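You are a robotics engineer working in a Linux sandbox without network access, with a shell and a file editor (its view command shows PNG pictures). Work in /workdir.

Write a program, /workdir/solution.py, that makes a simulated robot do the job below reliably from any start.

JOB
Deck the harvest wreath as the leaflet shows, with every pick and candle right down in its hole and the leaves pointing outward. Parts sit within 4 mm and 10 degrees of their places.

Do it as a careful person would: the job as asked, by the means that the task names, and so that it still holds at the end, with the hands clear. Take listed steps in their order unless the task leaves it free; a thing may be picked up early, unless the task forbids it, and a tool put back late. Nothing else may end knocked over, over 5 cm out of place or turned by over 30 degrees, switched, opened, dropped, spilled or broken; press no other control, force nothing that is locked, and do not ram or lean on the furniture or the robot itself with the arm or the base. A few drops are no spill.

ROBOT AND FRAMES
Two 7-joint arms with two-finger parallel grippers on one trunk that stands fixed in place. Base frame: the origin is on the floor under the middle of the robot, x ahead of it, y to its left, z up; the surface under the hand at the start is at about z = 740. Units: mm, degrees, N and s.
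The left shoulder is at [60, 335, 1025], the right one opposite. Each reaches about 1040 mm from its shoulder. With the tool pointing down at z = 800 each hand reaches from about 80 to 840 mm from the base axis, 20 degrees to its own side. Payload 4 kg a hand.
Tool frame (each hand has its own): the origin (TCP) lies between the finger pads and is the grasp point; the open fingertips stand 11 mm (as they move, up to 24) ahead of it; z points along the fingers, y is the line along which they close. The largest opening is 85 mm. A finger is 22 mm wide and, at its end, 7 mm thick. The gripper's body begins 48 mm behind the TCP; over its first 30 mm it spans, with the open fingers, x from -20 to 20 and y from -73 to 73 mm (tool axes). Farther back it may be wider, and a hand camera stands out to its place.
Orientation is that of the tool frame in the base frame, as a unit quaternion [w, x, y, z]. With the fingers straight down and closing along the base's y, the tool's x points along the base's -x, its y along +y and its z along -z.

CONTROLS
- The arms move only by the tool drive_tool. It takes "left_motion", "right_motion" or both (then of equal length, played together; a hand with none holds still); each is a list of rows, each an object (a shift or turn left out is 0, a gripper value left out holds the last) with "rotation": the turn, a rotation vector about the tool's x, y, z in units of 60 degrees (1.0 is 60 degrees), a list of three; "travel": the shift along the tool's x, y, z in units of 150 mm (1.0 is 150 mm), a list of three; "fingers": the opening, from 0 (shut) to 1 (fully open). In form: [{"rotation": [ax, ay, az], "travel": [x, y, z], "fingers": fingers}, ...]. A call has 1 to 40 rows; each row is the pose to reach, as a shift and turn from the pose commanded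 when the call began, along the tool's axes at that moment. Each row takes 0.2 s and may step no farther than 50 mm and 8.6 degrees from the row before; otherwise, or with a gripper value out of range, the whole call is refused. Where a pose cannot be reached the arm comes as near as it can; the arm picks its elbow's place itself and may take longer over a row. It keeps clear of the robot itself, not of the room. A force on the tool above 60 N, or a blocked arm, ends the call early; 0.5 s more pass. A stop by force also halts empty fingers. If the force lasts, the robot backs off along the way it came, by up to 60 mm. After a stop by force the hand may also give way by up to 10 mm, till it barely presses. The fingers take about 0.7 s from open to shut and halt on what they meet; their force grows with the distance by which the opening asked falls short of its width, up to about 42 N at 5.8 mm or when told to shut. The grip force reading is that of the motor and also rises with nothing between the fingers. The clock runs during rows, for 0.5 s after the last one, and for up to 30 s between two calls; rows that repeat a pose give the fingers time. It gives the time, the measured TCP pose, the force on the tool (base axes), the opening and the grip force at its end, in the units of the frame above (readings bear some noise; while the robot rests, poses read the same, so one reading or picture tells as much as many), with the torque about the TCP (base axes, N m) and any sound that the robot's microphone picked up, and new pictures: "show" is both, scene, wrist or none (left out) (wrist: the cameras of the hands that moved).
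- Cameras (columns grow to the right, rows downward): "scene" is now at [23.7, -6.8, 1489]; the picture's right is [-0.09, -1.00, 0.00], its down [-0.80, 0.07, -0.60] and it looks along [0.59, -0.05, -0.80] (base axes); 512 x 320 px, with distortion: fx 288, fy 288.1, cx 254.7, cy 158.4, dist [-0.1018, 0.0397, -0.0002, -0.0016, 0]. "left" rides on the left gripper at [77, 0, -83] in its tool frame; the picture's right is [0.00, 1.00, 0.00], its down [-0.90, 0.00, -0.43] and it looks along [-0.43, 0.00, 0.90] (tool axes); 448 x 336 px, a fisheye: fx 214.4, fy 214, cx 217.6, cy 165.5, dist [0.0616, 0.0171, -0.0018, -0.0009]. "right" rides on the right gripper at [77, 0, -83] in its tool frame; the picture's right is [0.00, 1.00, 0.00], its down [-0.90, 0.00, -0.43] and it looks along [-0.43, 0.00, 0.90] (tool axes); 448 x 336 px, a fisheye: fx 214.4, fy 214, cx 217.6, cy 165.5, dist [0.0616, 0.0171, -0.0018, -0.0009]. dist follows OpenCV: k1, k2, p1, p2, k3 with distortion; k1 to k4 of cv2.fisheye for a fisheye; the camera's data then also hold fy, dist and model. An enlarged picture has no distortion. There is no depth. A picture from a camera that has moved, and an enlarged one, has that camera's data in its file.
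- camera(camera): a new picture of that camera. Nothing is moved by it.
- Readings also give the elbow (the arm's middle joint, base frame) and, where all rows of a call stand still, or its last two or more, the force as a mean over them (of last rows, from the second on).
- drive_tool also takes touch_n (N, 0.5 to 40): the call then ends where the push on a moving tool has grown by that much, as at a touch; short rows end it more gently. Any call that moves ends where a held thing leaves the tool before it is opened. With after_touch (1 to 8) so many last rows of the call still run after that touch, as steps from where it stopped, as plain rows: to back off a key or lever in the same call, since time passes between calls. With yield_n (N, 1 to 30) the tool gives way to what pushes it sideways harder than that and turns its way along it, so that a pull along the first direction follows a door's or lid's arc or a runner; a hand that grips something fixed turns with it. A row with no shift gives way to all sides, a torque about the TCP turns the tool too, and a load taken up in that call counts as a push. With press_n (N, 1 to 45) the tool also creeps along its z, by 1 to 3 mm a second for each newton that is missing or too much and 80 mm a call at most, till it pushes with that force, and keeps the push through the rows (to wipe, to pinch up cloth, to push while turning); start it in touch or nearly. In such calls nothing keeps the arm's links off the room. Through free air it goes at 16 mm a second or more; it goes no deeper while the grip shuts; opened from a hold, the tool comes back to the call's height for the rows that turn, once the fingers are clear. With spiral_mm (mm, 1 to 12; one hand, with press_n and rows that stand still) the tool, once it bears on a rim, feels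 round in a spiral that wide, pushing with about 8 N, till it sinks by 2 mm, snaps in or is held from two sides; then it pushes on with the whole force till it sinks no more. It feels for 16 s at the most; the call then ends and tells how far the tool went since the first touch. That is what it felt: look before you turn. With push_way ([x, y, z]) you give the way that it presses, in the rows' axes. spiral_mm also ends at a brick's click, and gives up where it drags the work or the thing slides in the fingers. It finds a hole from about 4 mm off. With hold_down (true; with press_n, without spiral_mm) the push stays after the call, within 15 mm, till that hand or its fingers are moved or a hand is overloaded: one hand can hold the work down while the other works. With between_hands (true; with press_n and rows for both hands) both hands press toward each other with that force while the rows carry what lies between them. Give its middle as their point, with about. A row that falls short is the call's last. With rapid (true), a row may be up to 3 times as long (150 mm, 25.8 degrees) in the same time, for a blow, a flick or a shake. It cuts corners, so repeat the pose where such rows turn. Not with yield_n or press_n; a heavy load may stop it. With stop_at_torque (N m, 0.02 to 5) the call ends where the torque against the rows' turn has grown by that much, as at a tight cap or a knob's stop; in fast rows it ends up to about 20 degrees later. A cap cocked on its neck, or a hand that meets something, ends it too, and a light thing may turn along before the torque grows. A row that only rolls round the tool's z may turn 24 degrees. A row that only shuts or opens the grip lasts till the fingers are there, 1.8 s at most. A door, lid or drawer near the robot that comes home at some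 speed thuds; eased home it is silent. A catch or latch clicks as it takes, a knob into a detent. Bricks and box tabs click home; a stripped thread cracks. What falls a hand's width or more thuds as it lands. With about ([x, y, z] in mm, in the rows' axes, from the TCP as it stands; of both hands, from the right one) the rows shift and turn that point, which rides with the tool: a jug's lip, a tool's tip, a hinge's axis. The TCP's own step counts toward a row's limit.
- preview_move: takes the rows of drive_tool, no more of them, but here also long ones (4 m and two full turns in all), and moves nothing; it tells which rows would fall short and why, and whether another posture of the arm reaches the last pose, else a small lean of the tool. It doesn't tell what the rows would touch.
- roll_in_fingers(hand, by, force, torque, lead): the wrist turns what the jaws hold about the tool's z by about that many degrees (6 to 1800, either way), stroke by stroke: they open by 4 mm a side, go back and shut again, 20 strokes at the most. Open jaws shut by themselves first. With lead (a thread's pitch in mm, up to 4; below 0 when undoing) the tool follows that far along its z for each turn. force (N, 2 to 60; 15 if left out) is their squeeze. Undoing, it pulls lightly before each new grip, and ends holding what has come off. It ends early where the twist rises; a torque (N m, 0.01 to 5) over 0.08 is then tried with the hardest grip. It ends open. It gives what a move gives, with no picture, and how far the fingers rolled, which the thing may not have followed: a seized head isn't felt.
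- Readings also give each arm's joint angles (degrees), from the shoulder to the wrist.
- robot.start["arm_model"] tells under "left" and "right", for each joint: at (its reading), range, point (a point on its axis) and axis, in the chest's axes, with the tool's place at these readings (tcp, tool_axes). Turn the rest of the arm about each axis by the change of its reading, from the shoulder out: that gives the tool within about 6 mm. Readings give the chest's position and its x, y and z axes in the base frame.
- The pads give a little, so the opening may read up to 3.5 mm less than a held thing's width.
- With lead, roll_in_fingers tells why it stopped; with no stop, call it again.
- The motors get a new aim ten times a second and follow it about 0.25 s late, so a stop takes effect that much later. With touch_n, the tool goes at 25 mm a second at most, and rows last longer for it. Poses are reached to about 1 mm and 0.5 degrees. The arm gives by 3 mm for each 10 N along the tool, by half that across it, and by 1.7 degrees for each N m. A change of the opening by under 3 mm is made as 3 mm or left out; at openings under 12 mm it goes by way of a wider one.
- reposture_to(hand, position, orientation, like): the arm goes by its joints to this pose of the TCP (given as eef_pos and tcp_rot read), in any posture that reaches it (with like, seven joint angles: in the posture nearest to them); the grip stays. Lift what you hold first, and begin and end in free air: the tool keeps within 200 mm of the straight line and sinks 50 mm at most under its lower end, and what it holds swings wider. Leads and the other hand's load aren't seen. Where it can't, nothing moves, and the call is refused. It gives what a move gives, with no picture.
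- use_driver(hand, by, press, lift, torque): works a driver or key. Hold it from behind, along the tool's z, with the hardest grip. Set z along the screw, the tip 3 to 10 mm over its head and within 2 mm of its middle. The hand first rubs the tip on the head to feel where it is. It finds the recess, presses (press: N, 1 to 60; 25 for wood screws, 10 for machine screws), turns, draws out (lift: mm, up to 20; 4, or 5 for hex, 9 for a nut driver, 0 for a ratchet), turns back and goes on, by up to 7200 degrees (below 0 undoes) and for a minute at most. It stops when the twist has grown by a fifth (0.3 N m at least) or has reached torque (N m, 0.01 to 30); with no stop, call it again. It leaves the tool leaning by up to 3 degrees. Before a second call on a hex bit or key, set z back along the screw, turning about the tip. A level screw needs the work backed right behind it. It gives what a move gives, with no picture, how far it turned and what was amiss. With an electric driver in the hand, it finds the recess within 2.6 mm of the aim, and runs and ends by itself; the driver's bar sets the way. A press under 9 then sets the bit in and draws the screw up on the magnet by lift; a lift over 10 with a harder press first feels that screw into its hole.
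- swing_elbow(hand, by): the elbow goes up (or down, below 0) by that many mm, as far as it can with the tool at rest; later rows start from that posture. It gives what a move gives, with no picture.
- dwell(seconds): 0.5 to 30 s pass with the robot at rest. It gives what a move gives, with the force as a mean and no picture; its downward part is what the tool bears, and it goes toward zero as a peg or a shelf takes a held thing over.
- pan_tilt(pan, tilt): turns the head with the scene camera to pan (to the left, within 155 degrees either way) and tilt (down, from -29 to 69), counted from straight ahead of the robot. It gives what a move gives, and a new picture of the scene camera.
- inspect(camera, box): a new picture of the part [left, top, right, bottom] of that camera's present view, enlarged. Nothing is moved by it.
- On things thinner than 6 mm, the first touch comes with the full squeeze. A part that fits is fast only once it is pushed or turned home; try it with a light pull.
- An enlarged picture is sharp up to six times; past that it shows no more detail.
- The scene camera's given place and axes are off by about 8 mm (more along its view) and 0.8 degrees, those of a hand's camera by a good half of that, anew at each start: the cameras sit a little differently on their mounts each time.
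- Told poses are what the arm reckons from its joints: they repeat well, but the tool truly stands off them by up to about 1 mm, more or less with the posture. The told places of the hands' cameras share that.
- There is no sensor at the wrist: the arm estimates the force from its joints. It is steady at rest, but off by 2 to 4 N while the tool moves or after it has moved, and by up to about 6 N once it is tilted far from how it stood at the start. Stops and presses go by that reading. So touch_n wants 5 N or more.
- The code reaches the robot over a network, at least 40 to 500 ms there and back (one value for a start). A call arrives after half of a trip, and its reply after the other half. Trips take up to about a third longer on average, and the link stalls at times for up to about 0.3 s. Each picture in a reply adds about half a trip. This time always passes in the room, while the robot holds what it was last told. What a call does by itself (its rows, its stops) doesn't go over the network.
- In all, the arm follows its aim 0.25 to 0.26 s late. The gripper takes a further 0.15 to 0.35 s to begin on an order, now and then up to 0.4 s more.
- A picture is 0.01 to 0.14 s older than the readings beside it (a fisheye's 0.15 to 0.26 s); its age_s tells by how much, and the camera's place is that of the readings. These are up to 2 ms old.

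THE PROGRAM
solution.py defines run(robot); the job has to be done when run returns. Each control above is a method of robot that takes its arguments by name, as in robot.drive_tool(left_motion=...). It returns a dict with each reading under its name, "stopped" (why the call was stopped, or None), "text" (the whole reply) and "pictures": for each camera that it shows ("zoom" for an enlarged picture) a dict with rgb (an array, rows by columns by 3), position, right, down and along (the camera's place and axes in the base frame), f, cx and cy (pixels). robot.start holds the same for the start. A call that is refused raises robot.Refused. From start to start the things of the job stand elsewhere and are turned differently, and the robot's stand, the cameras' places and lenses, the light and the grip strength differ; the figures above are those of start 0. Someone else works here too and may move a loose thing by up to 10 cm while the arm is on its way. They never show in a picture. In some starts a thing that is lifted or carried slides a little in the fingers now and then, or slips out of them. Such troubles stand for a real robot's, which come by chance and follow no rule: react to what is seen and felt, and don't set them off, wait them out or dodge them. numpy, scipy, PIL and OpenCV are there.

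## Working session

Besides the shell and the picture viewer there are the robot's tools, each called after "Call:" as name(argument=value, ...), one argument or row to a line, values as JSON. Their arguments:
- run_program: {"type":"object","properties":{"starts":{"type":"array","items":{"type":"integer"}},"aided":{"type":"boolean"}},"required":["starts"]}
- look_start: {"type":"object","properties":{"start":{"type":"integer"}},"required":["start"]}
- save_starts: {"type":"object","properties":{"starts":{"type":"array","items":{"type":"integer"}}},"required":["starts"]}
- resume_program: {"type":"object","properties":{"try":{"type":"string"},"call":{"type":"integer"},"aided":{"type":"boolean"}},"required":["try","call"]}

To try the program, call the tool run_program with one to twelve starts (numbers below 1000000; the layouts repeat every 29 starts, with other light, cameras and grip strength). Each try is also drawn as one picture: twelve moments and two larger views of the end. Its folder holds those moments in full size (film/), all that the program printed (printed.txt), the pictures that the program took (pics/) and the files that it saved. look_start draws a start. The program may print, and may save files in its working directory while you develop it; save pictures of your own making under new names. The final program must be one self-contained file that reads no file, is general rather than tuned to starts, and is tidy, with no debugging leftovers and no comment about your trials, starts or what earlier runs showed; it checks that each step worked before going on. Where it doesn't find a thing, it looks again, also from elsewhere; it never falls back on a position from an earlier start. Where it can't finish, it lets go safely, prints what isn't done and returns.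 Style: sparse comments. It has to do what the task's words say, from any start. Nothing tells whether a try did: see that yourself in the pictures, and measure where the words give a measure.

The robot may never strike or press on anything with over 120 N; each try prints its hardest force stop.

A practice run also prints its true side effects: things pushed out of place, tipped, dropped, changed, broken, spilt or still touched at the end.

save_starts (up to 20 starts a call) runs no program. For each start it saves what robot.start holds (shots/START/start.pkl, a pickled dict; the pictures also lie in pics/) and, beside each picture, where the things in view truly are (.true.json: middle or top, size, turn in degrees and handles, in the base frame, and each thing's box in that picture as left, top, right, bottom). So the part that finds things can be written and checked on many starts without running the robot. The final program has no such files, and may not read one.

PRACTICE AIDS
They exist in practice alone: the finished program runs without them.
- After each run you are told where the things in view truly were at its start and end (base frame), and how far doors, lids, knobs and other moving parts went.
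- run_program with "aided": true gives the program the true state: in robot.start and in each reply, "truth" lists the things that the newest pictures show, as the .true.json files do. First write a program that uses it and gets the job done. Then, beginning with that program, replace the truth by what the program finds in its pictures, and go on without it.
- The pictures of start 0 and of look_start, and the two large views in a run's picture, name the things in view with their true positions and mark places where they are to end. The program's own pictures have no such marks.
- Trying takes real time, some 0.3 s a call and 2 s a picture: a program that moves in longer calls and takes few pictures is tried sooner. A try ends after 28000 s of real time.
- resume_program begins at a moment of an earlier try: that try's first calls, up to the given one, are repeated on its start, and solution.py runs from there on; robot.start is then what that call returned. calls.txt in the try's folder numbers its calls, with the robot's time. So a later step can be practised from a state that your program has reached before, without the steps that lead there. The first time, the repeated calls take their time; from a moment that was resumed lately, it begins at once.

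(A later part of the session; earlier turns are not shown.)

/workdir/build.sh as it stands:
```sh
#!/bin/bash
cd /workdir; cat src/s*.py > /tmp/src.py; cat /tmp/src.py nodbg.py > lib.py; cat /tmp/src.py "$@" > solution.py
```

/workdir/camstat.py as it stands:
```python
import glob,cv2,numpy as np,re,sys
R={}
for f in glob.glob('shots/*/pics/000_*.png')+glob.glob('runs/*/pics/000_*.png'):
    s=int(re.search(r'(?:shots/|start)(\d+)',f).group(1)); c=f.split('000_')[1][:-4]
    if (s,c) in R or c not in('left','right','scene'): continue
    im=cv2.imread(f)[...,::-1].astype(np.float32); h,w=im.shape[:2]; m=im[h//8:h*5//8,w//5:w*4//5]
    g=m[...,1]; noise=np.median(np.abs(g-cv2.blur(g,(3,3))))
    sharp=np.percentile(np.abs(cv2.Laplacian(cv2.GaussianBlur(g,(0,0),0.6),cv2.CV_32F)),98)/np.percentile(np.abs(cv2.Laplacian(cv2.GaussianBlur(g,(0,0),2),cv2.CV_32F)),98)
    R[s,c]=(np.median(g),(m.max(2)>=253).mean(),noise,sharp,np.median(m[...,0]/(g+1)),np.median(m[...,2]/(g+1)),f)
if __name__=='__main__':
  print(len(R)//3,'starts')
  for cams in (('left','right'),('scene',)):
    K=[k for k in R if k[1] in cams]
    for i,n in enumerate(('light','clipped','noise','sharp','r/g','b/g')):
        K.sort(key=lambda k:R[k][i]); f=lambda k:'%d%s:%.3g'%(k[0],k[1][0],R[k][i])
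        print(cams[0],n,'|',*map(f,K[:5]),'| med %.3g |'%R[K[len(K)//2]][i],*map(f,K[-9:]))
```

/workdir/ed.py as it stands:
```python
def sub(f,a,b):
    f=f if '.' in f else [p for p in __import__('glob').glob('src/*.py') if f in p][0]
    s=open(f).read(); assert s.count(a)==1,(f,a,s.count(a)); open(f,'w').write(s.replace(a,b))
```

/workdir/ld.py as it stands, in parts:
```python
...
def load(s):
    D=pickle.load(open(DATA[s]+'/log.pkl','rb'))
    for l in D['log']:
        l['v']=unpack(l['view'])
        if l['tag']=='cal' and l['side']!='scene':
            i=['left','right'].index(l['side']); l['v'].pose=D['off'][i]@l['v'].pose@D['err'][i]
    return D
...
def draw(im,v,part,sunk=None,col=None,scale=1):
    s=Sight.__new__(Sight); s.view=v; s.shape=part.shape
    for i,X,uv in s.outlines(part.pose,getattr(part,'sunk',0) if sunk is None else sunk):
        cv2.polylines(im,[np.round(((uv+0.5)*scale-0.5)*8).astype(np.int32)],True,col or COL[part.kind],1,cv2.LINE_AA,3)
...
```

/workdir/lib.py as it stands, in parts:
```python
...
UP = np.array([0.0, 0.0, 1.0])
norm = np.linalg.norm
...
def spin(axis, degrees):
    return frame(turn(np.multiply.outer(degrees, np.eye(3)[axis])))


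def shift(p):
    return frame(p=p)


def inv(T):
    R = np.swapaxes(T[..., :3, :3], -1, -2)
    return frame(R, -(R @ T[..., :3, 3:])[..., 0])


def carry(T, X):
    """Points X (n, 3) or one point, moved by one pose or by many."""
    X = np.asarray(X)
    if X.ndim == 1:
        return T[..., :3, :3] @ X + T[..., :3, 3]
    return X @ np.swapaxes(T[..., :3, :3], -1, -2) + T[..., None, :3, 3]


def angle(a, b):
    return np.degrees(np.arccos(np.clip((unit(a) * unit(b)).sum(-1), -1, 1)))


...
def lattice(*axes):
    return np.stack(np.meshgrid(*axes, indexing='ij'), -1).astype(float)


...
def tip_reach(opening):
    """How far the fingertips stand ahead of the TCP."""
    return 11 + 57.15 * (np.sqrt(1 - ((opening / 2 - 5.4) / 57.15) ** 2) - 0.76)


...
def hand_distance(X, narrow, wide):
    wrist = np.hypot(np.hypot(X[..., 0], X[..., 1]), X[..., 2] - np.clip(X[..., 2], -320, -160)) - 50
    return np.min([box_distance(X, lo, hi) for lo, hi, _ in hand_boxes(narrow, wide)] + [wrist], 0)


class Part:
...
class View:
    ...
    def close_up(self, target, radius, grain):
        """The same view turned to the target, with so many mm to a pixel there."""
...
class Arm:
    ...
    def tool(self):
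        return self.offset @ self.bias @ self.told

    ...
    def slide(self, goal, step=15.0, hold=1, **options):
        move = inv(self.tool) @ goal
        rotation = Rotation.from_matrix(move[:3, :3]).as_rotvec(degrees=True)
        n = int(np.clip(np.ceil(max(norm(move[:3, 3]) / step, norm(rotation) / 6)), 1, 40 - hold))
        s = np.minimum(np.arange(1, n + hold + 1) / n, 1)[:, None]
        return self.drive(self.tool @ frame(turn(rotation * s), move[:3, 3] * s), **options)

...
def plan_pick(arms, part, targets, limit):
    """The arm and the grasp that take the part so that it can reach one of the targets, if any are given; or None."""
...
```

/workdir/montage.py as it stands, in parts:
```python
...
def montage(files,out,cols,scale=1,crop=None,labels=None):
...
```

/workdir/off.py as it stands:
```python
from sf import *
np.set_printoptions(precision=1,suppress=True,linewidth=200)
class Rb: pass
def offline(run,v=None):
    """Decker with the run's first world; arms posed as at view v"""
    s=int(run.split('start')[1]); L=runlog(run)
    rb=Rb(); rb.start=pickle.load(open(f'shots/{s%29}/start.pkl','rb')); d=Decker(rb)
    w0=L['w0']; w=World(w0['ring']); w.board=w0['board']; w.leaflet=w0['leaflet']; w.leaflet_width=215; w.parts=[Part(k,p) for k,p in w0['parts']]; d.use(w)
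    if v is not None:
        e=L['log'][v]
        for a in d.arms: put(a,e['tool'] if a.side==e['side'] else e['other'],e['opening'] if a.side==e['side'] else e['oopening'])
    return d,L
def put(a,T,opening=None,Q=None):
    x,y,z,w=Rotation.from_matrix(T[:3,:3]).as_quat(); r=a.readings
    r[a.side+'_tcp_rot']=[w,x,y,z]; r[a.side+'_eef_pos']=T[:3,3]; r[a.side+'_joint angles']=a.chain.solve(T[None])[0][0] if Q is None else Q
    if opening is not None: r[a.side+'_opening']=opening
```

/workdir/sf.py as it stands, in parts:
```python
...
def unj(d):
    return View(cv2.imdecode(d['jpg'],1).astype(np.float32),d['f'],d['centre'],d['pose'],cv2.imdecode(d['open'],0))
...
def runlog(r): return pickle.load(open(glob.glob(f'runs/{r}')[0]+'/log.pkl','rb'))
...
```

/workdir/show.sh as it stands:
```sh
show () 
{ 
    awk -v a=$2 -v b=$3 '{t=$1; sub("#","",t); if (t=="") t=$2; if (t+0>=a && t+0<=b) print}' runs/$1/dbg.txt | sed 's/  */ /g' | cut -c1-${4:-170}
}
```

View /workdir/v/a.png

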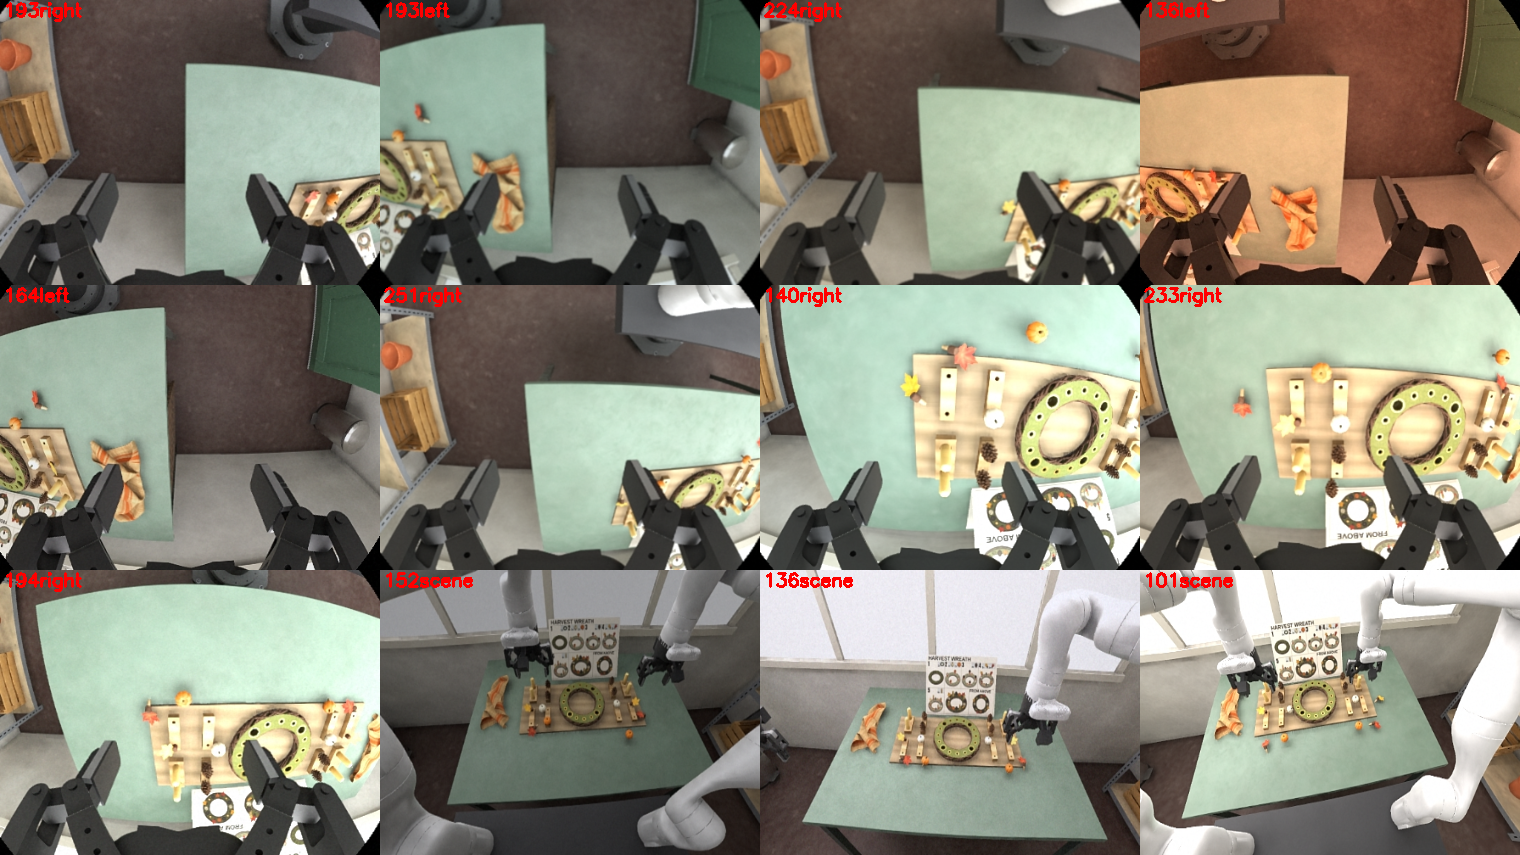

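```bash
cd /workdir; export OMP_NUM_THREADS=1; cat > camstat2.py <<'E'
import glob,cv2,numpy as np,re,json
from camstat import R
np.set_printoptions(precision=2,suppress=True,linewidth=200)
X=np.stack(np.meshgrid(np.arange(250,430,10),np.arange(-450,451,15),[740]),-1).reshape(-1,3).astype(float)
S={}
for k,v in R.items():
    f=v[-1]; j=json.load(open(f[:-3]+'json')); im=cv2.imread(f)[...,::-1].astype(np.float32)
    x=(X-j['position'])@np.array([j['right'],j['down'],j['along']]).T
    if k[1]=='scene': uv=x[:,:2]/x[:,2:]*j['f']*0.97+(j['cx'],j['cy'])
    else:
        r=np.linalg.norm(x[:,:2],axis=1); th=np.arctan2(r,x[:,2]); uv=x[:,:2]/r[:,None]*(th*(1+j['dist'][0]*th**2))[:,None]*j['f']+(j['cx'],j['cy'])
    ok=(uv[:,0]>30)&(uv[:,0]<im.shape[1]-30)&(uv[:,1]>10)&(uv[:,1]<(im.shape[0]-10 if k[1]=='scene' else 190))
    if ok.sum()<30: continue
    c=np.median(im[uv[ok,1].astype(int),uv[ok,0].astype(int)],0)
    g=im[...,1]; sub=g[:, :] if k[1]=='scene' else g[190:330,40:410]
    gr=lambda s:np.percentile(np.hypot(*np.gradient(cv2.GaussianBlur(sub,(0,0),s))),99)
    S[k]=(c[1],np.log(c[0]/c[1]),np.log(c[2]/c[1]),gr(0.4)/gr(2.5))
for cams in (('left','right'),('scene',)):
    K=[k for k in S if k[1] in cams]; print(len(K))
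    for i,n in enumerate(('light','r/g','b/g','sharp')):
        K.sort(key=lambda k:S[k][i]); f=lambda k:'%d%s:%.3g'%(k[0],k[1][0],S[k][i])
        print(cams[0],n,'|',*map(f,K[:6]),'|',np.percentile([S[k][i] for k in K],[5,50,95]),'|',*map(f,K[-6:]))
E
python camstat2.py
```

```text
472
left light | 171l:129 2r:133 209l:137 213r:142 182l:143 141l:143 | [158.55 180.   211.  ] | 233r:225 194r:230 251r:232 110r:233 140r:237 90r:255
left r/g | 187l:-0.218 181l:-0.215 235l:-0.197 237l:-0.196 122r:-0.192 174r:-0.192 | [-0.16 -0.12 -0.07] | 34l:-0.0435 7l:-0.042 148r:-0.0375 211r:-0.0347 90r:0 136l:0.224
left b/g | 136l:-0.328 141r:-0.204 110r:-0.199 208l:-0.196 81r:-0.192 79r:-0.19 | [-0.17 -0.13 -0.09] | 187l:-0.0684 122r:-0.0678 124r:-0.0667 169l:-0.0586 223r:-0.0575 90r:0
left sharp | 217l:2 182r:2.03 166l:2.07 17l:2.08 33l:2.1 103r:2.13 | [2.26 2.83 3.48] | 1r:3.67 201l:3.67 117l:3.71 250r:3.75 226r:3.77 162r:3.87
236
scene light | 152s:110 148s:111 114s:118 195s:122 189s:123 89s:124 | [127.75 155.   180.25] | 9s:186 172s:186 252s:187 101s:189 220s:195 7s:207
scene r/g | 204s:-0.193 241s:-0.181 107s:-0.175 168s:-0.171 20s:-0.171 86s:-0.17 | [-0.15 -0.11 -0.07] | 102s:-0.0575 90s:-0.0548 215s:-0.0547 234s:-0.0439 259s:-0.0431 153s:-0.0125
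scene b/g | 104s:-0.191 105s:-0.191 153s:-0.191 83s:-0.19 208s:-0.19 26s:-0.187 | [-0.17 -0.13 -0.09] | 3s:-0.0785 76s:-0.0741 129s:-0.0737 24s:-0.0732 86s:-0.0712 204s:-0.0522
scene sharp | 63s:2.58 176s:2.65 193s:2.67 243s:2.68 73s:2.7 238s:2.7 | [2.76 3.17 3.69] | 30s:3.77 105s:3.81 123s:3.84 137s:3.85 162s:3.85 89s:3.94
```

```bash
cd /workdir; export OMP_NUM_THREADS=1; for s in 88 89 91; do echo == $s; grep -v "^#" runs/019_start$s/dbg.txt | grep -v "measure\|set up" | grep -A9 "HOOK set\|RESEAT" | grep -v "^--" | sed 's/ c *[0-9]* v[0-9]* f[0-9]*//; s/  */ /g' | grep -v "lay down" | cut -c1-100; done | head -120
```

```text
== 88
 116 HOOK set down pumpkin [603.07 27.43 749.62]
 116 PICK orange [ 467.19 -233.16 781.29] 0.00 right 30.00 [14.75] REST
 184 add True orange [609.07 27.39 767.73] 61.88 0.98 1240.40
 184 DRAG orange [609.07 27.39 767.73] left 0.00 [ 0.22 26. 0. ]
 193 touch [ 0.11 -0.16 -1.97] [0.4 0.6 1.9]
 195 dragged [ 0.1 0.44 -4.47] [-0.6 -1.6 0.7]
 213 add True orange [608.95 27.22 767.69] 61.58 0.99 1282.75
 213 DRAG orange [608.95 27.22 767.69] left 0.00 [ 0.22 26. 0. ]
 224 touch [-0.17 -0.4 -2.16] [ 0.3 -0.7 2.5]
 610 HOOK set down cone [ 483.79 -124.57 749.62]
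 610 PICK cone [639.27 182.12 790.82] 0.00 left 30.00 [8.66] REST
 690 add True cone [ 475.23 -119.44 765.41] 89.79 0.78 885.79
 690 DRAG cone [ 475.23 -119.44 765.41] right 0.00 [18.54 18.23 0. ]
 699 touch [ 0.36 0.24 -1.37] [-0.4 0.8 4.4]
 701 dragged [-4.18 -3.29 1.93] [0.1 0.3 1.5]
 719 add True cone [ 474.92 -109.15 765.14] 89.67 0.77 876.35
 719 DRAG cone [ 474.92 -109.15 765.14] right 0.00 [18.54 18.23 0. ]
 727 touch [ 0.07 -0.15 -1.24] [0.4 1.3 4. ]
 1126 RESEAT yellow 5 [ 0.78 -1.19 20.27] right 6.32 [2.5]
 1170 add True yellow [ 556.06 -120.49 796.79] 1.45 0.93 1208.45
 1186 HOOK set down candle [491.8 115.37 749.62]
 1186 PICK candle [ 640.63 -282.4 789.25] 0.00 right 40.00 [16.01] REST
 1256 add True candle [509.38 118.15 760.02] 90.05 0.83 1677.22
 1256 DRAG candle [509.38 118.15 760.02] left 0.00 [ 18.23 -18.54 0. ]
 1265 touch [ 0.26 -0.19 -1.12] [-0.3 -1.4 3.1]
 1267 dragged [-2.07 1.64 -2.12] [-7.6 3.7 8. ]
 1284 add True candle [509.15 118.22 759.6 ] 89.67 0.87 1802.32
 1284 DRAG candle [509.15 118.22 759.6 ] left 0.00 [ 18.23 -18.54 0. ]
 1293 touch [ 0.7 -0.96 -0.89] [-1.3 0.2 2.9]
 1363 HOOK set down candle [438.28 53.82 740.62]
 1363 PICK candle [645.12 267.16 789.91] 0.00 left 70.00 [5.62] REST
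 1423 add False candle [446.65 52.89 749.41] 117.23 0.00 -3802.12
 1439 add True candle [449.62 118.26 757.01] 100.61 0.93 1884.68
 1439 DRAG candle [449.62 118.26 757.01] left 0.00 [26. -0.22 0. ]
 1448 touch [-0.18 0.12 -3.05] [-0.2 -1.5 -0.7]
 1450 dragged [ 0.22 -0.36 -5.45] [-1.3 0.3 0.4]
 1465 add True candle [449.7 117.74 757.34] 100.50 0.94 1956.27
 1465 DRAG candle [449.7 117.74 757.34] left 0.00 [26. -0.22 0. ]
== 89
 130 HOOK set down pumpkin [604.35 19.65 749.06]
 130 PICK orange [ 457.86 -242.8 772.17] 0.00 right 30.00 [10.] REST
 194 add True orange [601.58 18.92 767.11] 60.22 0.98 1253.33
 194 DRAG orange [601.58 18.92 767.11] left 0.00 [-0.01 26. 0. ]
 208 touch [ 0.65 -0.84 -1.05] [0.3 1.4 6.3]
 210 dragged [ 0.46 -0.34 -4.75] [ 0.4 -0.9 1.1]
 230 add True orange [601.42 19.43 766.9 ] 61.09 0.97 1276.57
 230 DRAG orange [601.42 19.43 766.9 ] left 0.00 [-0.01 26. 0. ]
 241 touch [ 0.91 -0.95 -0.69] [-0.8 0.5 4.8]
 488 HOOK set down cone [ 486.41 -133.39 749.06]
 488 PICK cone [639.07 175.03 790.86] 0.00 left 30.00 [8.8] REST
 555 add True cone [ 478.03 -128.44 764.73] 91.50 0.82 1043.71
 555 DRAG cone [ 478.03 -128.44 764.73] right 0.00 [18.38 18.39 0. ]
 568 touch [ 0.36 0.68 -0.34] [-1. 0.2 1.7]
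 571 dragged [-0.51 3.69 2.56] [-4.9 2.5 11.5]
 585 add True cone [ 479.06 -116.55 765.36] 89.96 0.79 1015.82
 585 DRAG cone [ 479.06 -116.55 765.36] right 0.00 [18.38 18.39 0. ]
 594 touch [-0.07 0.09 -1.12] [-1. 0. 5.4]
 1090 RESEAT yellow 5 [ 1.11 -1.27 19.94] right 3.33 [2.19]
 1129 add True yellow [ 560.07 -129.66 795.32] 1.99 0.92 1184.55
 1145 seat yellow 5 [ 1.14 -1.35 8.37] 0.81
 1164 add True yellow [ 560.12 -129.57 795.46] 2.14 0.96 1279.20
 1164 RESEAT yellow 5 [ 0.25 -1.18 8.38] right 2.14 [1.25]
 1202 add True yellow [ 556.92 -127.38 795.7 ] 0.53 0.90 1141.91
 1215 HOOK set down candle [492.32 106.61 749.06]
 1215 PICK candle [644.67 259.77 788.97] 0.00 left 70.00 [4.86] REST
 1271 add True candle [482.92 87.4 759.07] 90.39 0.91 1701.93
 1271 DRAG candle [482.92 87.4 759.07] left 0.00 [ 18.39 -18.38 0. ]
 1280 touch [ 0.54 0.55 -0.64] [1.4 0.7 6.8]
 1282 dragged [-0.04 2.02 -1.74] [-2.5 4.4 10.3]
 1302 add True candle [485.41 87.18 758.66] 90.17 0.92 1883.91
 1302 DRAG candle [485.41 87.18 758.66] left 0.00 [ 18.39 -18.38 0. ]
 1310 touch [0.16 0.26 0.25] [ 1.3 -0.3 4.3]
 1369 HOOK set down candle [439.34 44.59 740.06]
 1369 PICK candle [ 709.4 -289.66 788.94] 0.00 right 70.00 [9.96] REST
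 1446 add True candle [449.16 35.35 766.51] 118.24 0.76 1462.52
 1446 DRAG candle [449.16 35.35 766.51] left 0.00 [26. 0.01 0. ]
 1464 touch [-0.22 -0.57 -2.68] [ 0.7 -0.9 2.8]
 1466 dragged [-4.32 -1.08 -3.88] [-8.6 0.8 5.7]
 1489 add True candle [449.07 35.66 766.5 ] 117.95 0.91 1707.99
 1489 DRAG candle [449.07 35.66 766.5 ] left 0.00 [26. 0.01 0. ]
 1500 touch [ 0.56 -0.58 -2.99] [ 1.1 -1.2 2.6]
== 91
 130 HOOK set down pumpkin [604.27 19.16 749.28]
 130 PICK orange [499.32 174.1 783.53] 0.00 left 40.00 [6.13] REST
 177 rims [ 0 1 2 3 4 5 6 7 8 9 10 11 12 13 14 15] [ 0 1 2 3 4 5 6 7 8 9 10 11 12 13 14 15] 3.68
 194 add True orange [603.96 18.97 767.44] 61.08 0.95 1249.81
 194 DRAG orange [603.96 18.97 767.44] left 0.00 [-0.03 26. 0. ]
 204 touch [ 0.26 -0.05 -1.96] [-0.2 0.7 3.3]
 206 dragged [-0.2 0.05 -5.76] [0.1 0.7 0.8]
 226 add True orange [603.91 18.56 767.26] 61.55 0.92 1247.73
 226 DRAG orange [603.91 18.56 767.26] left 0.00 [-0.03 26. 0. ]
 484 HOOK set down cone [ 486.46 -133.98 749.28]
 484 PICK cone [638.75 174.03 789.91] 0.00 left 30.00 [6.43] REST
 556 add False cone [ 495.24 -150.93 776.18] 34.54 0.26 -206.00
 569 add True cone [ 495.25 -160.42 766. ] 89.68 0.80 1046.59
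 569 DRAG cone [ 495.25 -160.42 766. ] right 0.00 [18.36 18.4 0. ]
 579 touch [ 0.4 -0.02 -1.62] [-0.6 -1.1 2.9]
 581 dragged [ 1.74 -0.33 -0.62] [ 0.5 -2.5 8.5]
 596 add True cone [ 504.36 -154.77 765.49] 89.68 0.83 1044.55
 596 DRAG cone [ 504.36 -154.77 765.49] right 0.00 [18.36 18.4 0. ]
 1183 RESEAT yellow 13 [ 1.22 -1.13 20.2 ] left 1.54 [1.5]
 1226 add True yellow [653.29 78.35 796.2 ] 0.83 0.93 1311.23
 1242 HOOK set down candle [492.16 106.02 749.28]
 1242 PICK candle [709.46 258.94 789.42] 0.00 left 70.00 [5.3] REST
 1302 add True candle [474.88 96.31 759.97] 90.00 0.96 1724.11
 1302 DRAG candle [474.88 96.31 759.97] left 0.00 [ 18.4 -18.36 0. ]
 1312 touch [ 0.28 -0.32 -0.86] [-0.3 1.4 0.7]
 1315 dragged [ 0.48 -0.16 -0.86] [-1.7 2.3 6.9]
 1332 add True candle [475.08 96.28 759.3 ] 90.45 0.95 1933.63
 1332 DRAG candle [475.08 96.28 759.3 ] left 0.00 [ 18.4 -18.36 0. ]
 1340 touch [ 0.59 0.01 -0.75] [0.6 0.9 1.3]
 1414 HOOK set down candle [439.24 43.96 740.28]
 1414 PICK candle [644.21 259.06 789.4 ] 0.00 left 50.00 [39.] REST
 1465 add False candle [431.78 50.76 757.72] 19.57 0.00 -5727.33
 1480 add True candle [317.24 -33.52 752.64] 89.89 0.83 1552.62
 1480 DRAG candle [389.62 -89.59 751.01] right 0.00 [26. 0.03 0. ]
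 1497 touch [ 0.7 0.21 -1.51] [-2.5 -1.3 1.9]
 1499 dragged [ 1.4 0.18 -1.41] [-1.2 -1.8 5.5]
 1515 add True candle [401.58 -88.9 751.21] 90.01 0.93 1089.15
```

```bash
cd /workdir; export OMP_NUM_THREADS=1; python - <<'E'
from ed import sub
sub('s5','''    ahead, tilt, yaw, roll = lattice((-5, 0), (0, 20, 40), range(0, 360, 30), (0, 90)).reshape(-1, 4).T
    firsts = shift(top + np.outer(ahead, way)) @ spin(2, yaw) @ spin(1, 180 - tilt) @ spin(2, roll) @ shift(-tip_reach(0) * UP)
    lasts = shift(26 * way) @ firsts
''','''    behind, tilt, yaw, roll = lattice((0, 5, 17, 24), (0, 20, 40), range(0, 360, 30), (0, 90)).reshape(-1, 4).T
    tips = top - np.outer(behind, way) - np.outer(np.maximum(behind - 13, 0) * 0.7, UP)
    firsts = shift(tips) @ spin(2, yaw) @ spin(1, 180 - tilt) @ spin(2, roll) @ shift(-tip_reach(0) * UP)
    lasts = shift(28 * way) @ firsts
''')
sub('s5','''        merit = np.where((slack > 4) & (room > -1), np.minimum(room, 5) - tilt / 8 - ahead / 3, -np.inf)
''','''        merit = np.where((slack > 4) & (room > -1), np.minimum(room, 4) - tilt / 8 + behind / 5, -np.inf)
''')
sub('s7','''        arm.slide(shift(last[:3, 3] - first[:3, 3] - 2 * UP) @ arm.tool, step=4.0, touch_n=15)
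''','''        last[2, 3] = max(last[2, 3] - 3, arm.tool[2, 3] - 2.5)
        arm.slide(last, step=4.0, touch_n=15)
''')
E
./build.sh dev.py; cat > t8.py <<'E'
from off import *
import time,lib
for run in ('019_start88','019_start89','018_start79','017_start76'):
    d,L=offline(run); w=d.world; w.ring=L['ring']; w.parts=[]
    for k,p,h in L['parts']:
        if k!='candle': q=Part(k,p); q.hole=h; w.parts.append(q)
    for q in w.parts:
        if not q.shape.round:
            out=[]; keep=q.pose
            for yaw,lean in ((20,0),(20,4),(-20,4),(10,4),(-10,4),(60,4)):
                seat=w.seat(q.hole); q.pose=seat@spin(2,float(yaw))@shift(18*UP)@spin(1,float(lean))@shift(-18*UP)
                r=[plan_pick(d.arms,q,t,60) is not None for t in (((seat)[None],0.0),((shift(UP)@seat)[None],0.0),None)]
                out.append(''.join('.x'[not x] for x in r))
            q.pose=keep; print(run,q.kind,q.hole,out)
E
python t8.py
```

```text
019_start88 red 1 ['...', '...', '...', '...', '...', '...']
019_start88 yellow 13 ['...', '...', '...', '...', '...', '...']
019_start88 yellow 5 ['...', '...', '...', '...', '...', '...']
019_start88 red 9 ['...', '...', '...', '...', '...', '...']
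019_start89 red 1 ['...', '...', '...', '...', '...', '...']
019_start89 yellow 13 ['...', '...', '...', '...', '...', '...']
019_start89 yellow 5 ['...', '...', '...', '...', '...', '...']
019_start89 red 9 ['...', '...', '...', '...', '...', '...']
018_start79 yellow 5 ['...', '...', '...', '...', '...', '...']
018_start79 red 1 ['...', '...', '...', '...', '...', '...']
018_start79 yellow 13 ['...', '...', '...', '...', '...', 'xx.']
018_start79 red 9 ['...', '...', '...', '...', '...', '...']
017_start76 yellow 5 ['...', '...', '...', '...', '...', '...']
017_start76 red 1 ['...', '...', '...', '...', '...', '...']
017_start76 yellow 13 ['...', '...', '...', '...', '...', '...']
017_start76 red 9 ['...', '...', '...', '...', '...', '...']
```

```bash
cd /workdir; source show.sh; show 019_start88 1170 1800 130 | sed 's/ c *[0-9]* v/ v/' | grep -v "^#.*\(own\|grip\|rims\|stop\|insert\|reposture\|seat [ocwy]\)" | head -60; python - <<'E'
import pickle,numpy as np
L=pickle.load(open('runs/019_start88/log.pkl','rb'))
print([(i,e['tag'],round(e['t'])) for i,e in enumerate(L['log']) if 1180<e['t']<1400])
E
```

```text
 1170 v137 f50 add True yellow [ 556.06 -120.49 796.79] 1.45 0.93 1208.45
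# 1186 v140 f50 seat red 1 [ 0.87 -1.11 1.7 ] 0.89
# 1186 v140 f50 seat red 9 [ 0.57 -2.04 3.05] 0.82
 1186 v140 f50 HOOK set down candle [491.8 115.37 749.62]
 1186 v140 f50 PICK candle [ 640.63 -282.4 789.25] 0.00 right 40.00 [16.01] REST
# 1196 v141 f51 confirm candle 1.00 [ 0.03 -0.29 -0.03] 0.01
 1204 v141 f51 lay down
 1256 v145 f51 add True candle [509.38 118.15 760.02] 90.05 0.83 1677.22
 1256 v145 f51 DRAG candle [509.38 118.15 760.02] left 0.00 [ 18.23 -18.54 0. ]
 1265 v145 f51 touch [ 0.26 -0.19 -1.12] [-0.3 -1.4 3.1]
 1267 v145 f51 dragged [-2.07 1.64 -2.12] [-7.6 3.7 8. ]
 1284 v149 f51 add True candle [509.15 118.22 759.6 ] 89.67 0.87 1802.32
 1284 v149 f51 DRAG candle [509.15 118.22 759.6 ] left 0.00 [ 18.23 -18.54 0. ]
 1293 v149 f51 touch [ 0.7 -0.96 -0.89] [-1.3 0.2 2.9]
 1295 v149 f51 dragged [-2.33 0.98 -2.49] [-7.3 2.3 6.7]
 1313 v153 f51 add True candle [509.09 118.07 759.72] 89.65 0.88 1795.23
 1313 v153 f51 HOOK done
 1313 v153 f51 PICK candle [509.09 118.07 759.72] 89.65 left 20.18 [-0.06] direct
# 1326 v154 f52 confirm candle 0.98 [ 0.04 0.14 -0.52] 0.71
# 1363 v157 f54 confirm candle 0.86 [ 0.13 0.11 -0.02] 0.02
 1363 v157 f54 HOOK set down candle [438.28 53.82 740.62]
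 1363 v157 f54 PICK candle [645.12 267.16 789.91] 0.00 left 70.00 [5.62] REST
# 1382 v158 f55 confirm candle 1.00 [-0.01 -0.04 0.22] 0.01
 1390 v158 f55 lay down
 1423 v162 f55 add False candle [446.65 52.89 749.41] 117.23 0.00 -3802.12
 1439 v165 f55 add True candle [449.62 118.26 757.01] 100.61 0.93 1884.68
 1439 v165 f55 DRAG candle [449.62 118.26 757.01] left 0.00 [26. -0.22 0. ]
 1448 v165 f55 touch [-0.18 0.12 -3.05] [-0.2 -1.5 -0.7]
 1450 v165 f55 dragged [ 0.22 -0.36 -5.45] [-1.3 0.3 0.4]
 1465 v168 f55 add True candle [449.7 117.74 757.34] 100.50 0.94 1956.27
 1465 v168 f55 DRAG candle [449.7 117.74 757.34] left 0.00 [26. -0.22 0. ]
 1475 v168 f55 touch [ 0.34 -0.16 -2.33] [-0.2 -0.3 -0.1]
 1478 v168 f55 dragged [ 0.14 -0.14 -4.33] [-0.8 -0.6 -0.6]
 1493 v171 f55 add True candle [449.82 117.95 757.06] 100.62 0.95 1954.82
 1493 v171 f55 HOOK done
 1493 v171 f55 PICK candle [449.82 117.95 757.06] 100.62 left 40.63 [6.12] direct
# 1508 v172 f56 confirm candle 0.81 [ 0.24 -0.04 0.13] 0.34
# 1540 v175 f58 confirm candle 0.98 [ 0.09 0.81 -0.83] 0.82
 1540 v175 f58 PICK candle [710.08 266.6 789.7 ] 0.00 left 0.00 [39.] direct
# 1549 v176 f59 confirm candle 0.98 [ 0.3 -0.46 -0.05] 0.01
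 1570 v178 f60 firm 6 15.42
# 1578 v179 f61 confirm candle 1.00 [ 0.65 -0.42 -0.56] 0.93
 1578 v179 f61 PICK candle [ 705.65 -282.64 789.25] 0.00 right 10.00 [39.] direct
# 1585 v180 f62 confirm candle 1.00 [-0.16 -0.54 0.09] 0.01
 1610 v182 f63 firm 2 15.10
# 1617 v183 f64 confirm candle 1.00 [ 0.35 -0.2 0.07] 0.63
# 1630 v186 f64 seat red 1 [ 1.02 -0.91 1.41] 0.80
 1630 v186 f64 seat red 9 [ 0.84 -2.04 3.28] 0.22
 1656 v189 f64 add True red [488.16 26.67 795.62] 3.80 0.93 1320.87
 1656 v189 f64 TROUBLE no way to put the red leaf right
 1670 v192 f64 add True red [488.14 26.52 795.92] 4.03 0.96 1261.91
# 1686 v195 f64 seat red 1 [ 1.2 -1.27 0.48] 0.80
 1686 v195 f64 seat red 9 [ 0.95 -0.62 41.53] 0.24
 1700 v198 f64 add True red [487.98 26.5 796.03] 3.97 0.96 1417.78
 1700 v198 f64 TROUBLE no way to put the red leaf right
 1713 v201 f64 add True red [488.18 26.52 795.81] 4.11 0.93 1296.64
# 1727 v204 f64 seat red 1 [ 0.99 -0.84 0.57] 0.81
 1727 v204 f64 seat red 9 [ 1.01 -0.76 41.61] 0.27
 1744 v207 f64 add True red [488.06 26.31 796.16] 3.84 0.95 1344.25
 1744 v207 f64 TROUBLE no way to put the red leaf right
[(138, 'check', 1182), (139, 'check', 1186), (140, 'confirm', 1196), (141, '<genexpr>', 1234), (142, 'examine', 1237), (143, 'examine', 1252), (144, 'examine', 1256), (145, '<genexpr>', 1272), (146, 'examine', 1276), (147, 'examine', 1280), (148, 'examine', 1284), (149, '<genexpr>', 1300), (150, 'examine', 1303), (151, 'examine', 1308), (152, 'examine', 1313), (153, 'confirm', 1326), (154, 'insert', 1350), (155, 'own_sight', 1350), (156, 'confirm', 1363), (157, 'confirm', 1382)]
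```

```bash
cd /workdir; export OMP_NUM_THREADS=1; python sf.py 019_start88 v:139,141,145,149,153,154,156,158,165,171,172,175 4 330
```

```text
(no output)
```

View /workdir/v/a.png

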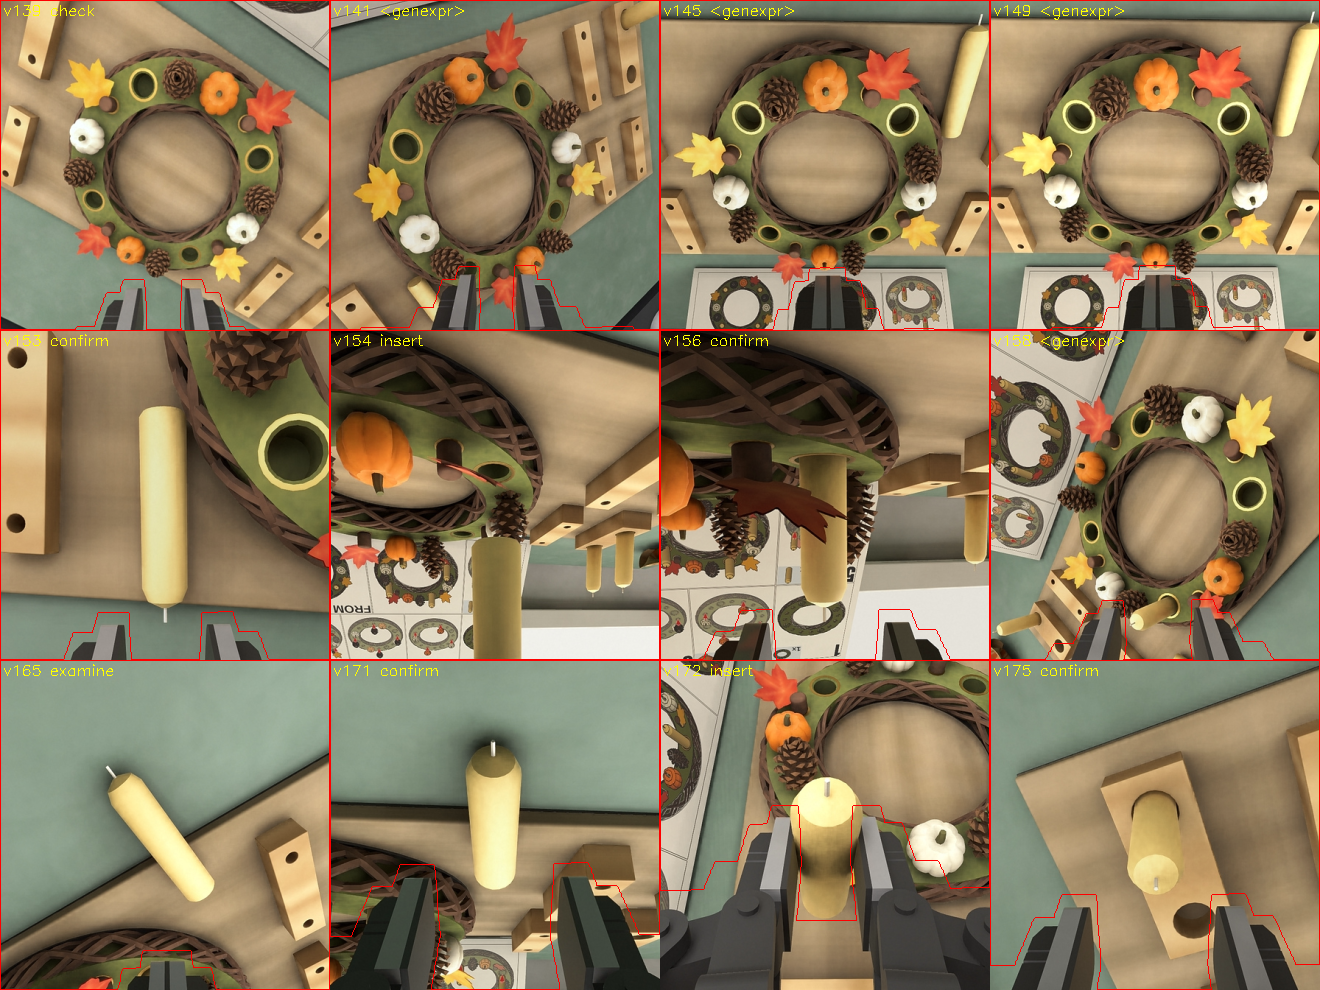

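```bash
cd /workdir; export OMP_NUM_THREADS=1; cat > t9.py <<'E'
from off import *
for run,v in (('019_start88',156),):
    d,L=offline(run); w=d.world; w.ring=L['ring']; e=L['log'][v]; print(e['opening'],angle(e['tool'][:3,2],-UP))
    for lean in (0,4):
      leaf=Part('red',w.seat(9)@shift(18*UP)@spin(1,float(lean))@shift(-18*UP))
      for back in (0,10,20,35,50,70):
        T=e['tool']@shift((70-back)*UP); X=carry(inv(T)@leaf.pose,leaf.shape.surface); D=hand_distance(X,e['opening'],e['opening'])
        print(lean,back,D.min().round(1),X[D.argmin()].round(),end=' | ')
      print()
    T=e['tool']@shift(70*UP); print('pre',inv(T)@L['log'][154]['tool'])
import re
for s in (89,):
    L=runlog(f'019_start{s}'); print([(i,e['tag'],round(e['t']),round(angle(e['tool'][:3,2],-UP))) for i,e in enumerate(L['log']) if 1300<e['t']<1650 and e['tag'] in('confirm','insert')])
E
python t9.py; source show.sh;  show 019_start89 1300 1700 130 | sed 's/ c *[0-9]* v/ v/' | grep "PICK\|seat red 9\|insert"
```

```text
34.4 69.97711760529124
0 0 8.8 [ 28.  -1. -35.] | 0 10 12.6 [ 28.  -1. -26.] | 0 20 17.0 [ 32.  -9. -13.] | 0 35 18.4 [27.  8. 25.] | 0 50 22.6 [32. -9. 17.] | 0 70 25.5 [28. -1. 34.] | 
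4 0 12.3 [ 31.   0. -36.] | 4 10 14.8 [ 31.   0. -26.] | 4 20 20.0 [29.  9.  9.] | 4 35 20.0 [29.  9. 24.] | 4 50 25.5 [29.  9. 39.] | 4 70 28.3 [31.  0. 34.] | 
pre [[   1.     0.    -0.   -57.4]
 [  -0.     1.     0.     0.3]
 [   0.    -0.     1.  -109.9]
 [   0.     0.     0.     1. ]]
[(166, 'confirm', 1337, 20), (167, 'insert', 1355, 70), (169, 'confirm', 1369, 70), (170, 'confirm', 1379, 70), (183, 'confirm', 1543, 58), (184, 'insert', 1572, 60), (186, 'confirm', 1586, 60), (187, 'confirm', 1598, 0), (188, 'insert', 1612, 0), (190, 'confirm', 1628, 0), (191, 'confirm', 1637, 10)]
 1330 v166 f54 PICK candle [485.33 86.78 759.17] 89.95 left 20.19 [0.6] direct
# 1363 v169 f56 insert 10 0.10 [0.43 0.32] [-1.8 -0.7 6.8]
 1369 v170 f57 PICK candle [ 709.4 -289.66 788.94] 0.00 right 70.00 [9.96] REST
 1521 v183 f58 PICK candle [447.83 35.83 766.91] 117.69 right 57.77 [4.95] direct
# 1580 v186 f60 insert 6 0.47 [-0.52 0.5 ] [1.4 2.3 5.3]
 1586 v187 f61 PICK candle [ 644.64 -289.21 788.74] 0.00 right 0.00 [35.27] direct
# 1622 v190 f63 insert 2 -1.03 [-0.26 0.33] [-0.9 0. 1.3]
 1628 v191 f64 PICK candle [709.59 259.77 789.2 ] 0.00 left 10.00 [39.] direct
# 1660 v194 f66 insert 14 -1.16 [ 0.25 -0.19] [0.9 0.4 3.1]
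 1680 v198 f67 seat red 9 [ 2.96 -1.88 1.57] 0.21
```

```bash
cd /workdir; export OMP_NUM_THREADS=1; cat > t9.py <<'E'
from off import *
ims=[];lab=[]
for run,vs in (('019_start88',(149,150,152,153,154,156)),('019_start89',(162,166,167,169))):
    d,L=offline(run); w=d.world; w.ring=L['ring']; leaf=Part('red',w.seat(9))
    for i in vs:
        v=unj(L['log'][i]['view']).close_up(leaf.middle,60,0.4); im=bgr(v.rgb); draw(im,v,leaf,18,scale=1); ims.append(im); lab.append(f"{run[-2:]} v{i} {L['log'][i]['tag']}")
montage(ims,'v/a.png',5,labels=lab)
E
python t9.py
```

```text
(no output)
```

View /workdir/v/a.png

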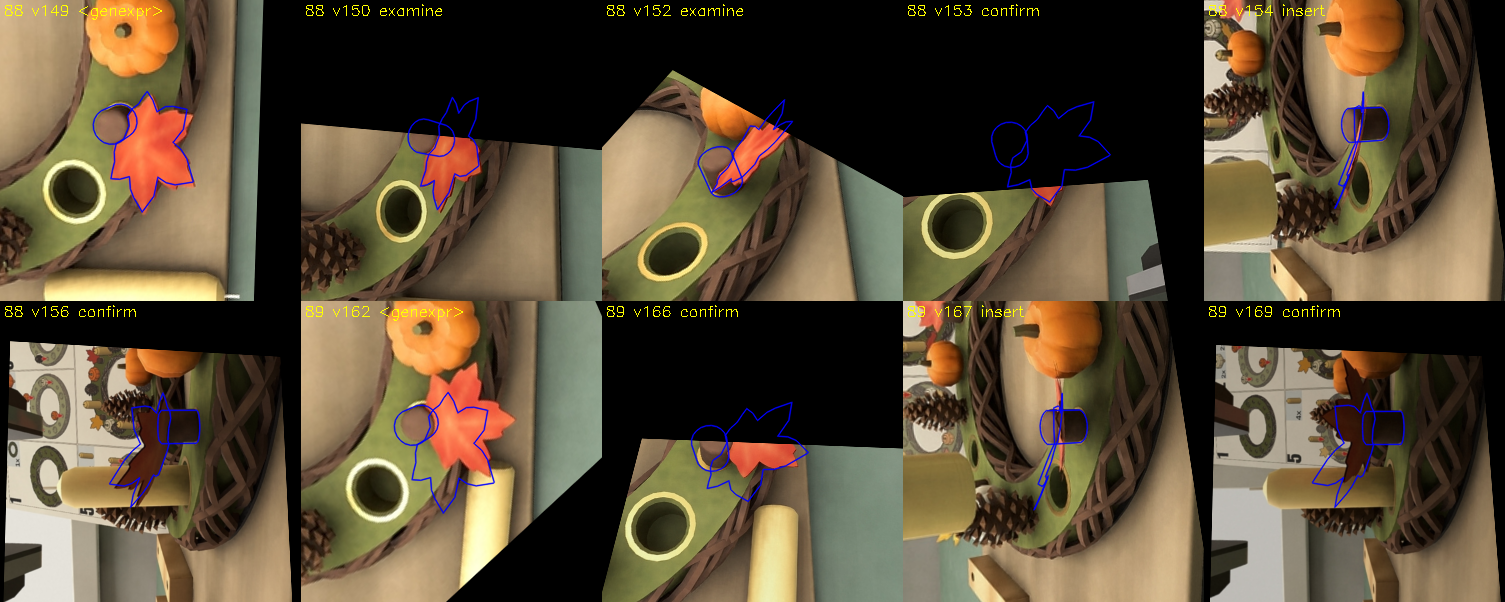

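```bash
cd /workdir; export OMP_NUM_THREADS=1; sed -i "s/(('019_start88',(149,150,152,153,154,156)),('019_start89',(162,166,167,169)))/(('019_start88',(158,159,162,163,165,172)),('019_start89',(154,155,156,158)))/; s/close_up(leaf.middle,60,0.4)/close_up(leaf.middle,80,0.6)/" t9.py; python t9.py
```

```text
(no output)
```

View /workdir/v/a.png

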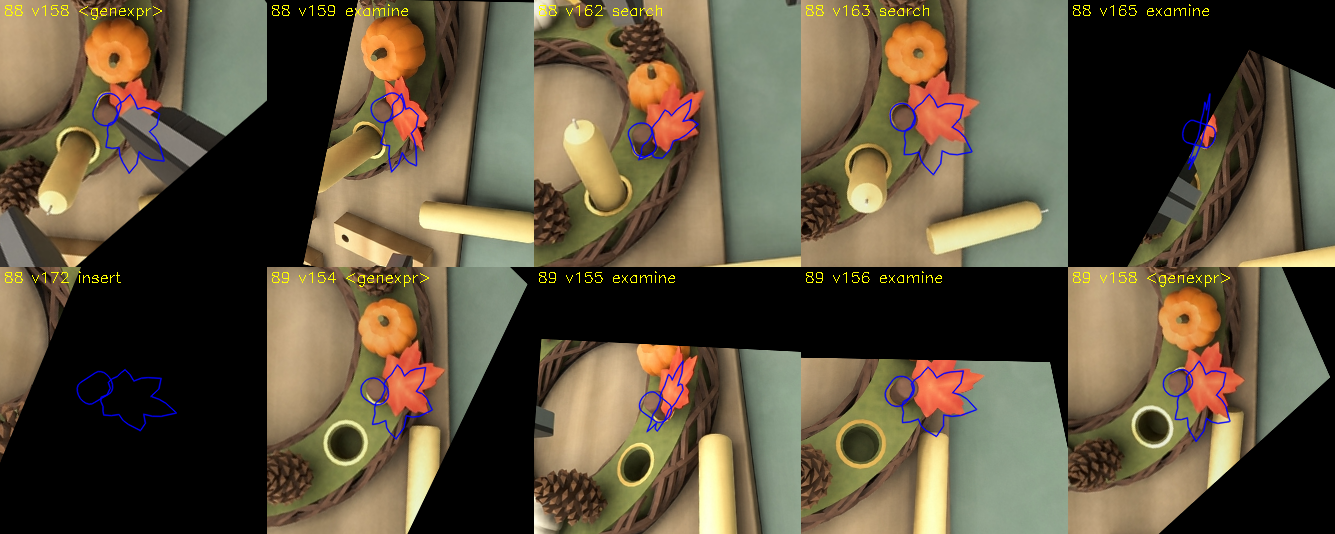

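```bash
cd /workdir; export OMP_NUM_THREADS=1; cat > t8.py <<'E'
from off import *
import time,lib
for run in ('019_start88','018_start79'):
    d,L=offline(run); w=d.world; w.ring=L['ring']; w.parts=[]
    for k,p,h in L['parts']:
        q=Part(k,w.seat(h)); q.hole=h; w.parts.append(q)
    for q in w.parts:
        if not q.shape.round:
            out=[]; keep=q.pose
            for yaw in (10,-10,20,-20,40,-40,170):
                seat=w.seat(q.hole); q.pose=seat@spin(2,float(yaw))@shift(18*UP)@spin(1,4.)@shift(-18*UP)
                r=[plan_pick(d.arms,q,t,60) is not None for t in (((seat)[None],0.0),((seat@spin(2,yaw/2))[None],0.0),None)]
                out.append(''.join('Y-'[not x] for x in r))
            q.pose=keep; print(run,q.kind,q.hole,out)
E
python t8.py
```

```text
019_start88 red 1 ['YYY', 'YYY', '---', 'YYY', '---', 'Y-Y', '---']
019_start88 yellow 13 ['--Y', 'YYY', '-YY', 'YYY', '-YY', 'Y-Y', '--Y']
019_start88 yellow 5 ['YYY', 'YYY', '-YY', '--Y', '-YY', 'Y-Y', '--Y']
019_start88 red 9 ['--Y', '-YY', '-YY', '--Y', '-YY', 'Y-Y', '--Y']
018_start79 yellow 5 ['-YY', '---', '-YY', '--Y', '-YY', '--Y', '--Y']
018_start79 red 1 ['YYY', 'YYY', '---', 'YYY', '---', '--Y', '---']
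018_start79 yellow 13 ['YYY', 'YYY', '--Y', '-YY', '-YY', 'Y-Y', '---']
018_start79 red 9 ['--Y', '---', '-YY', '--Y', '-YY', '--Y', '--Y']
```

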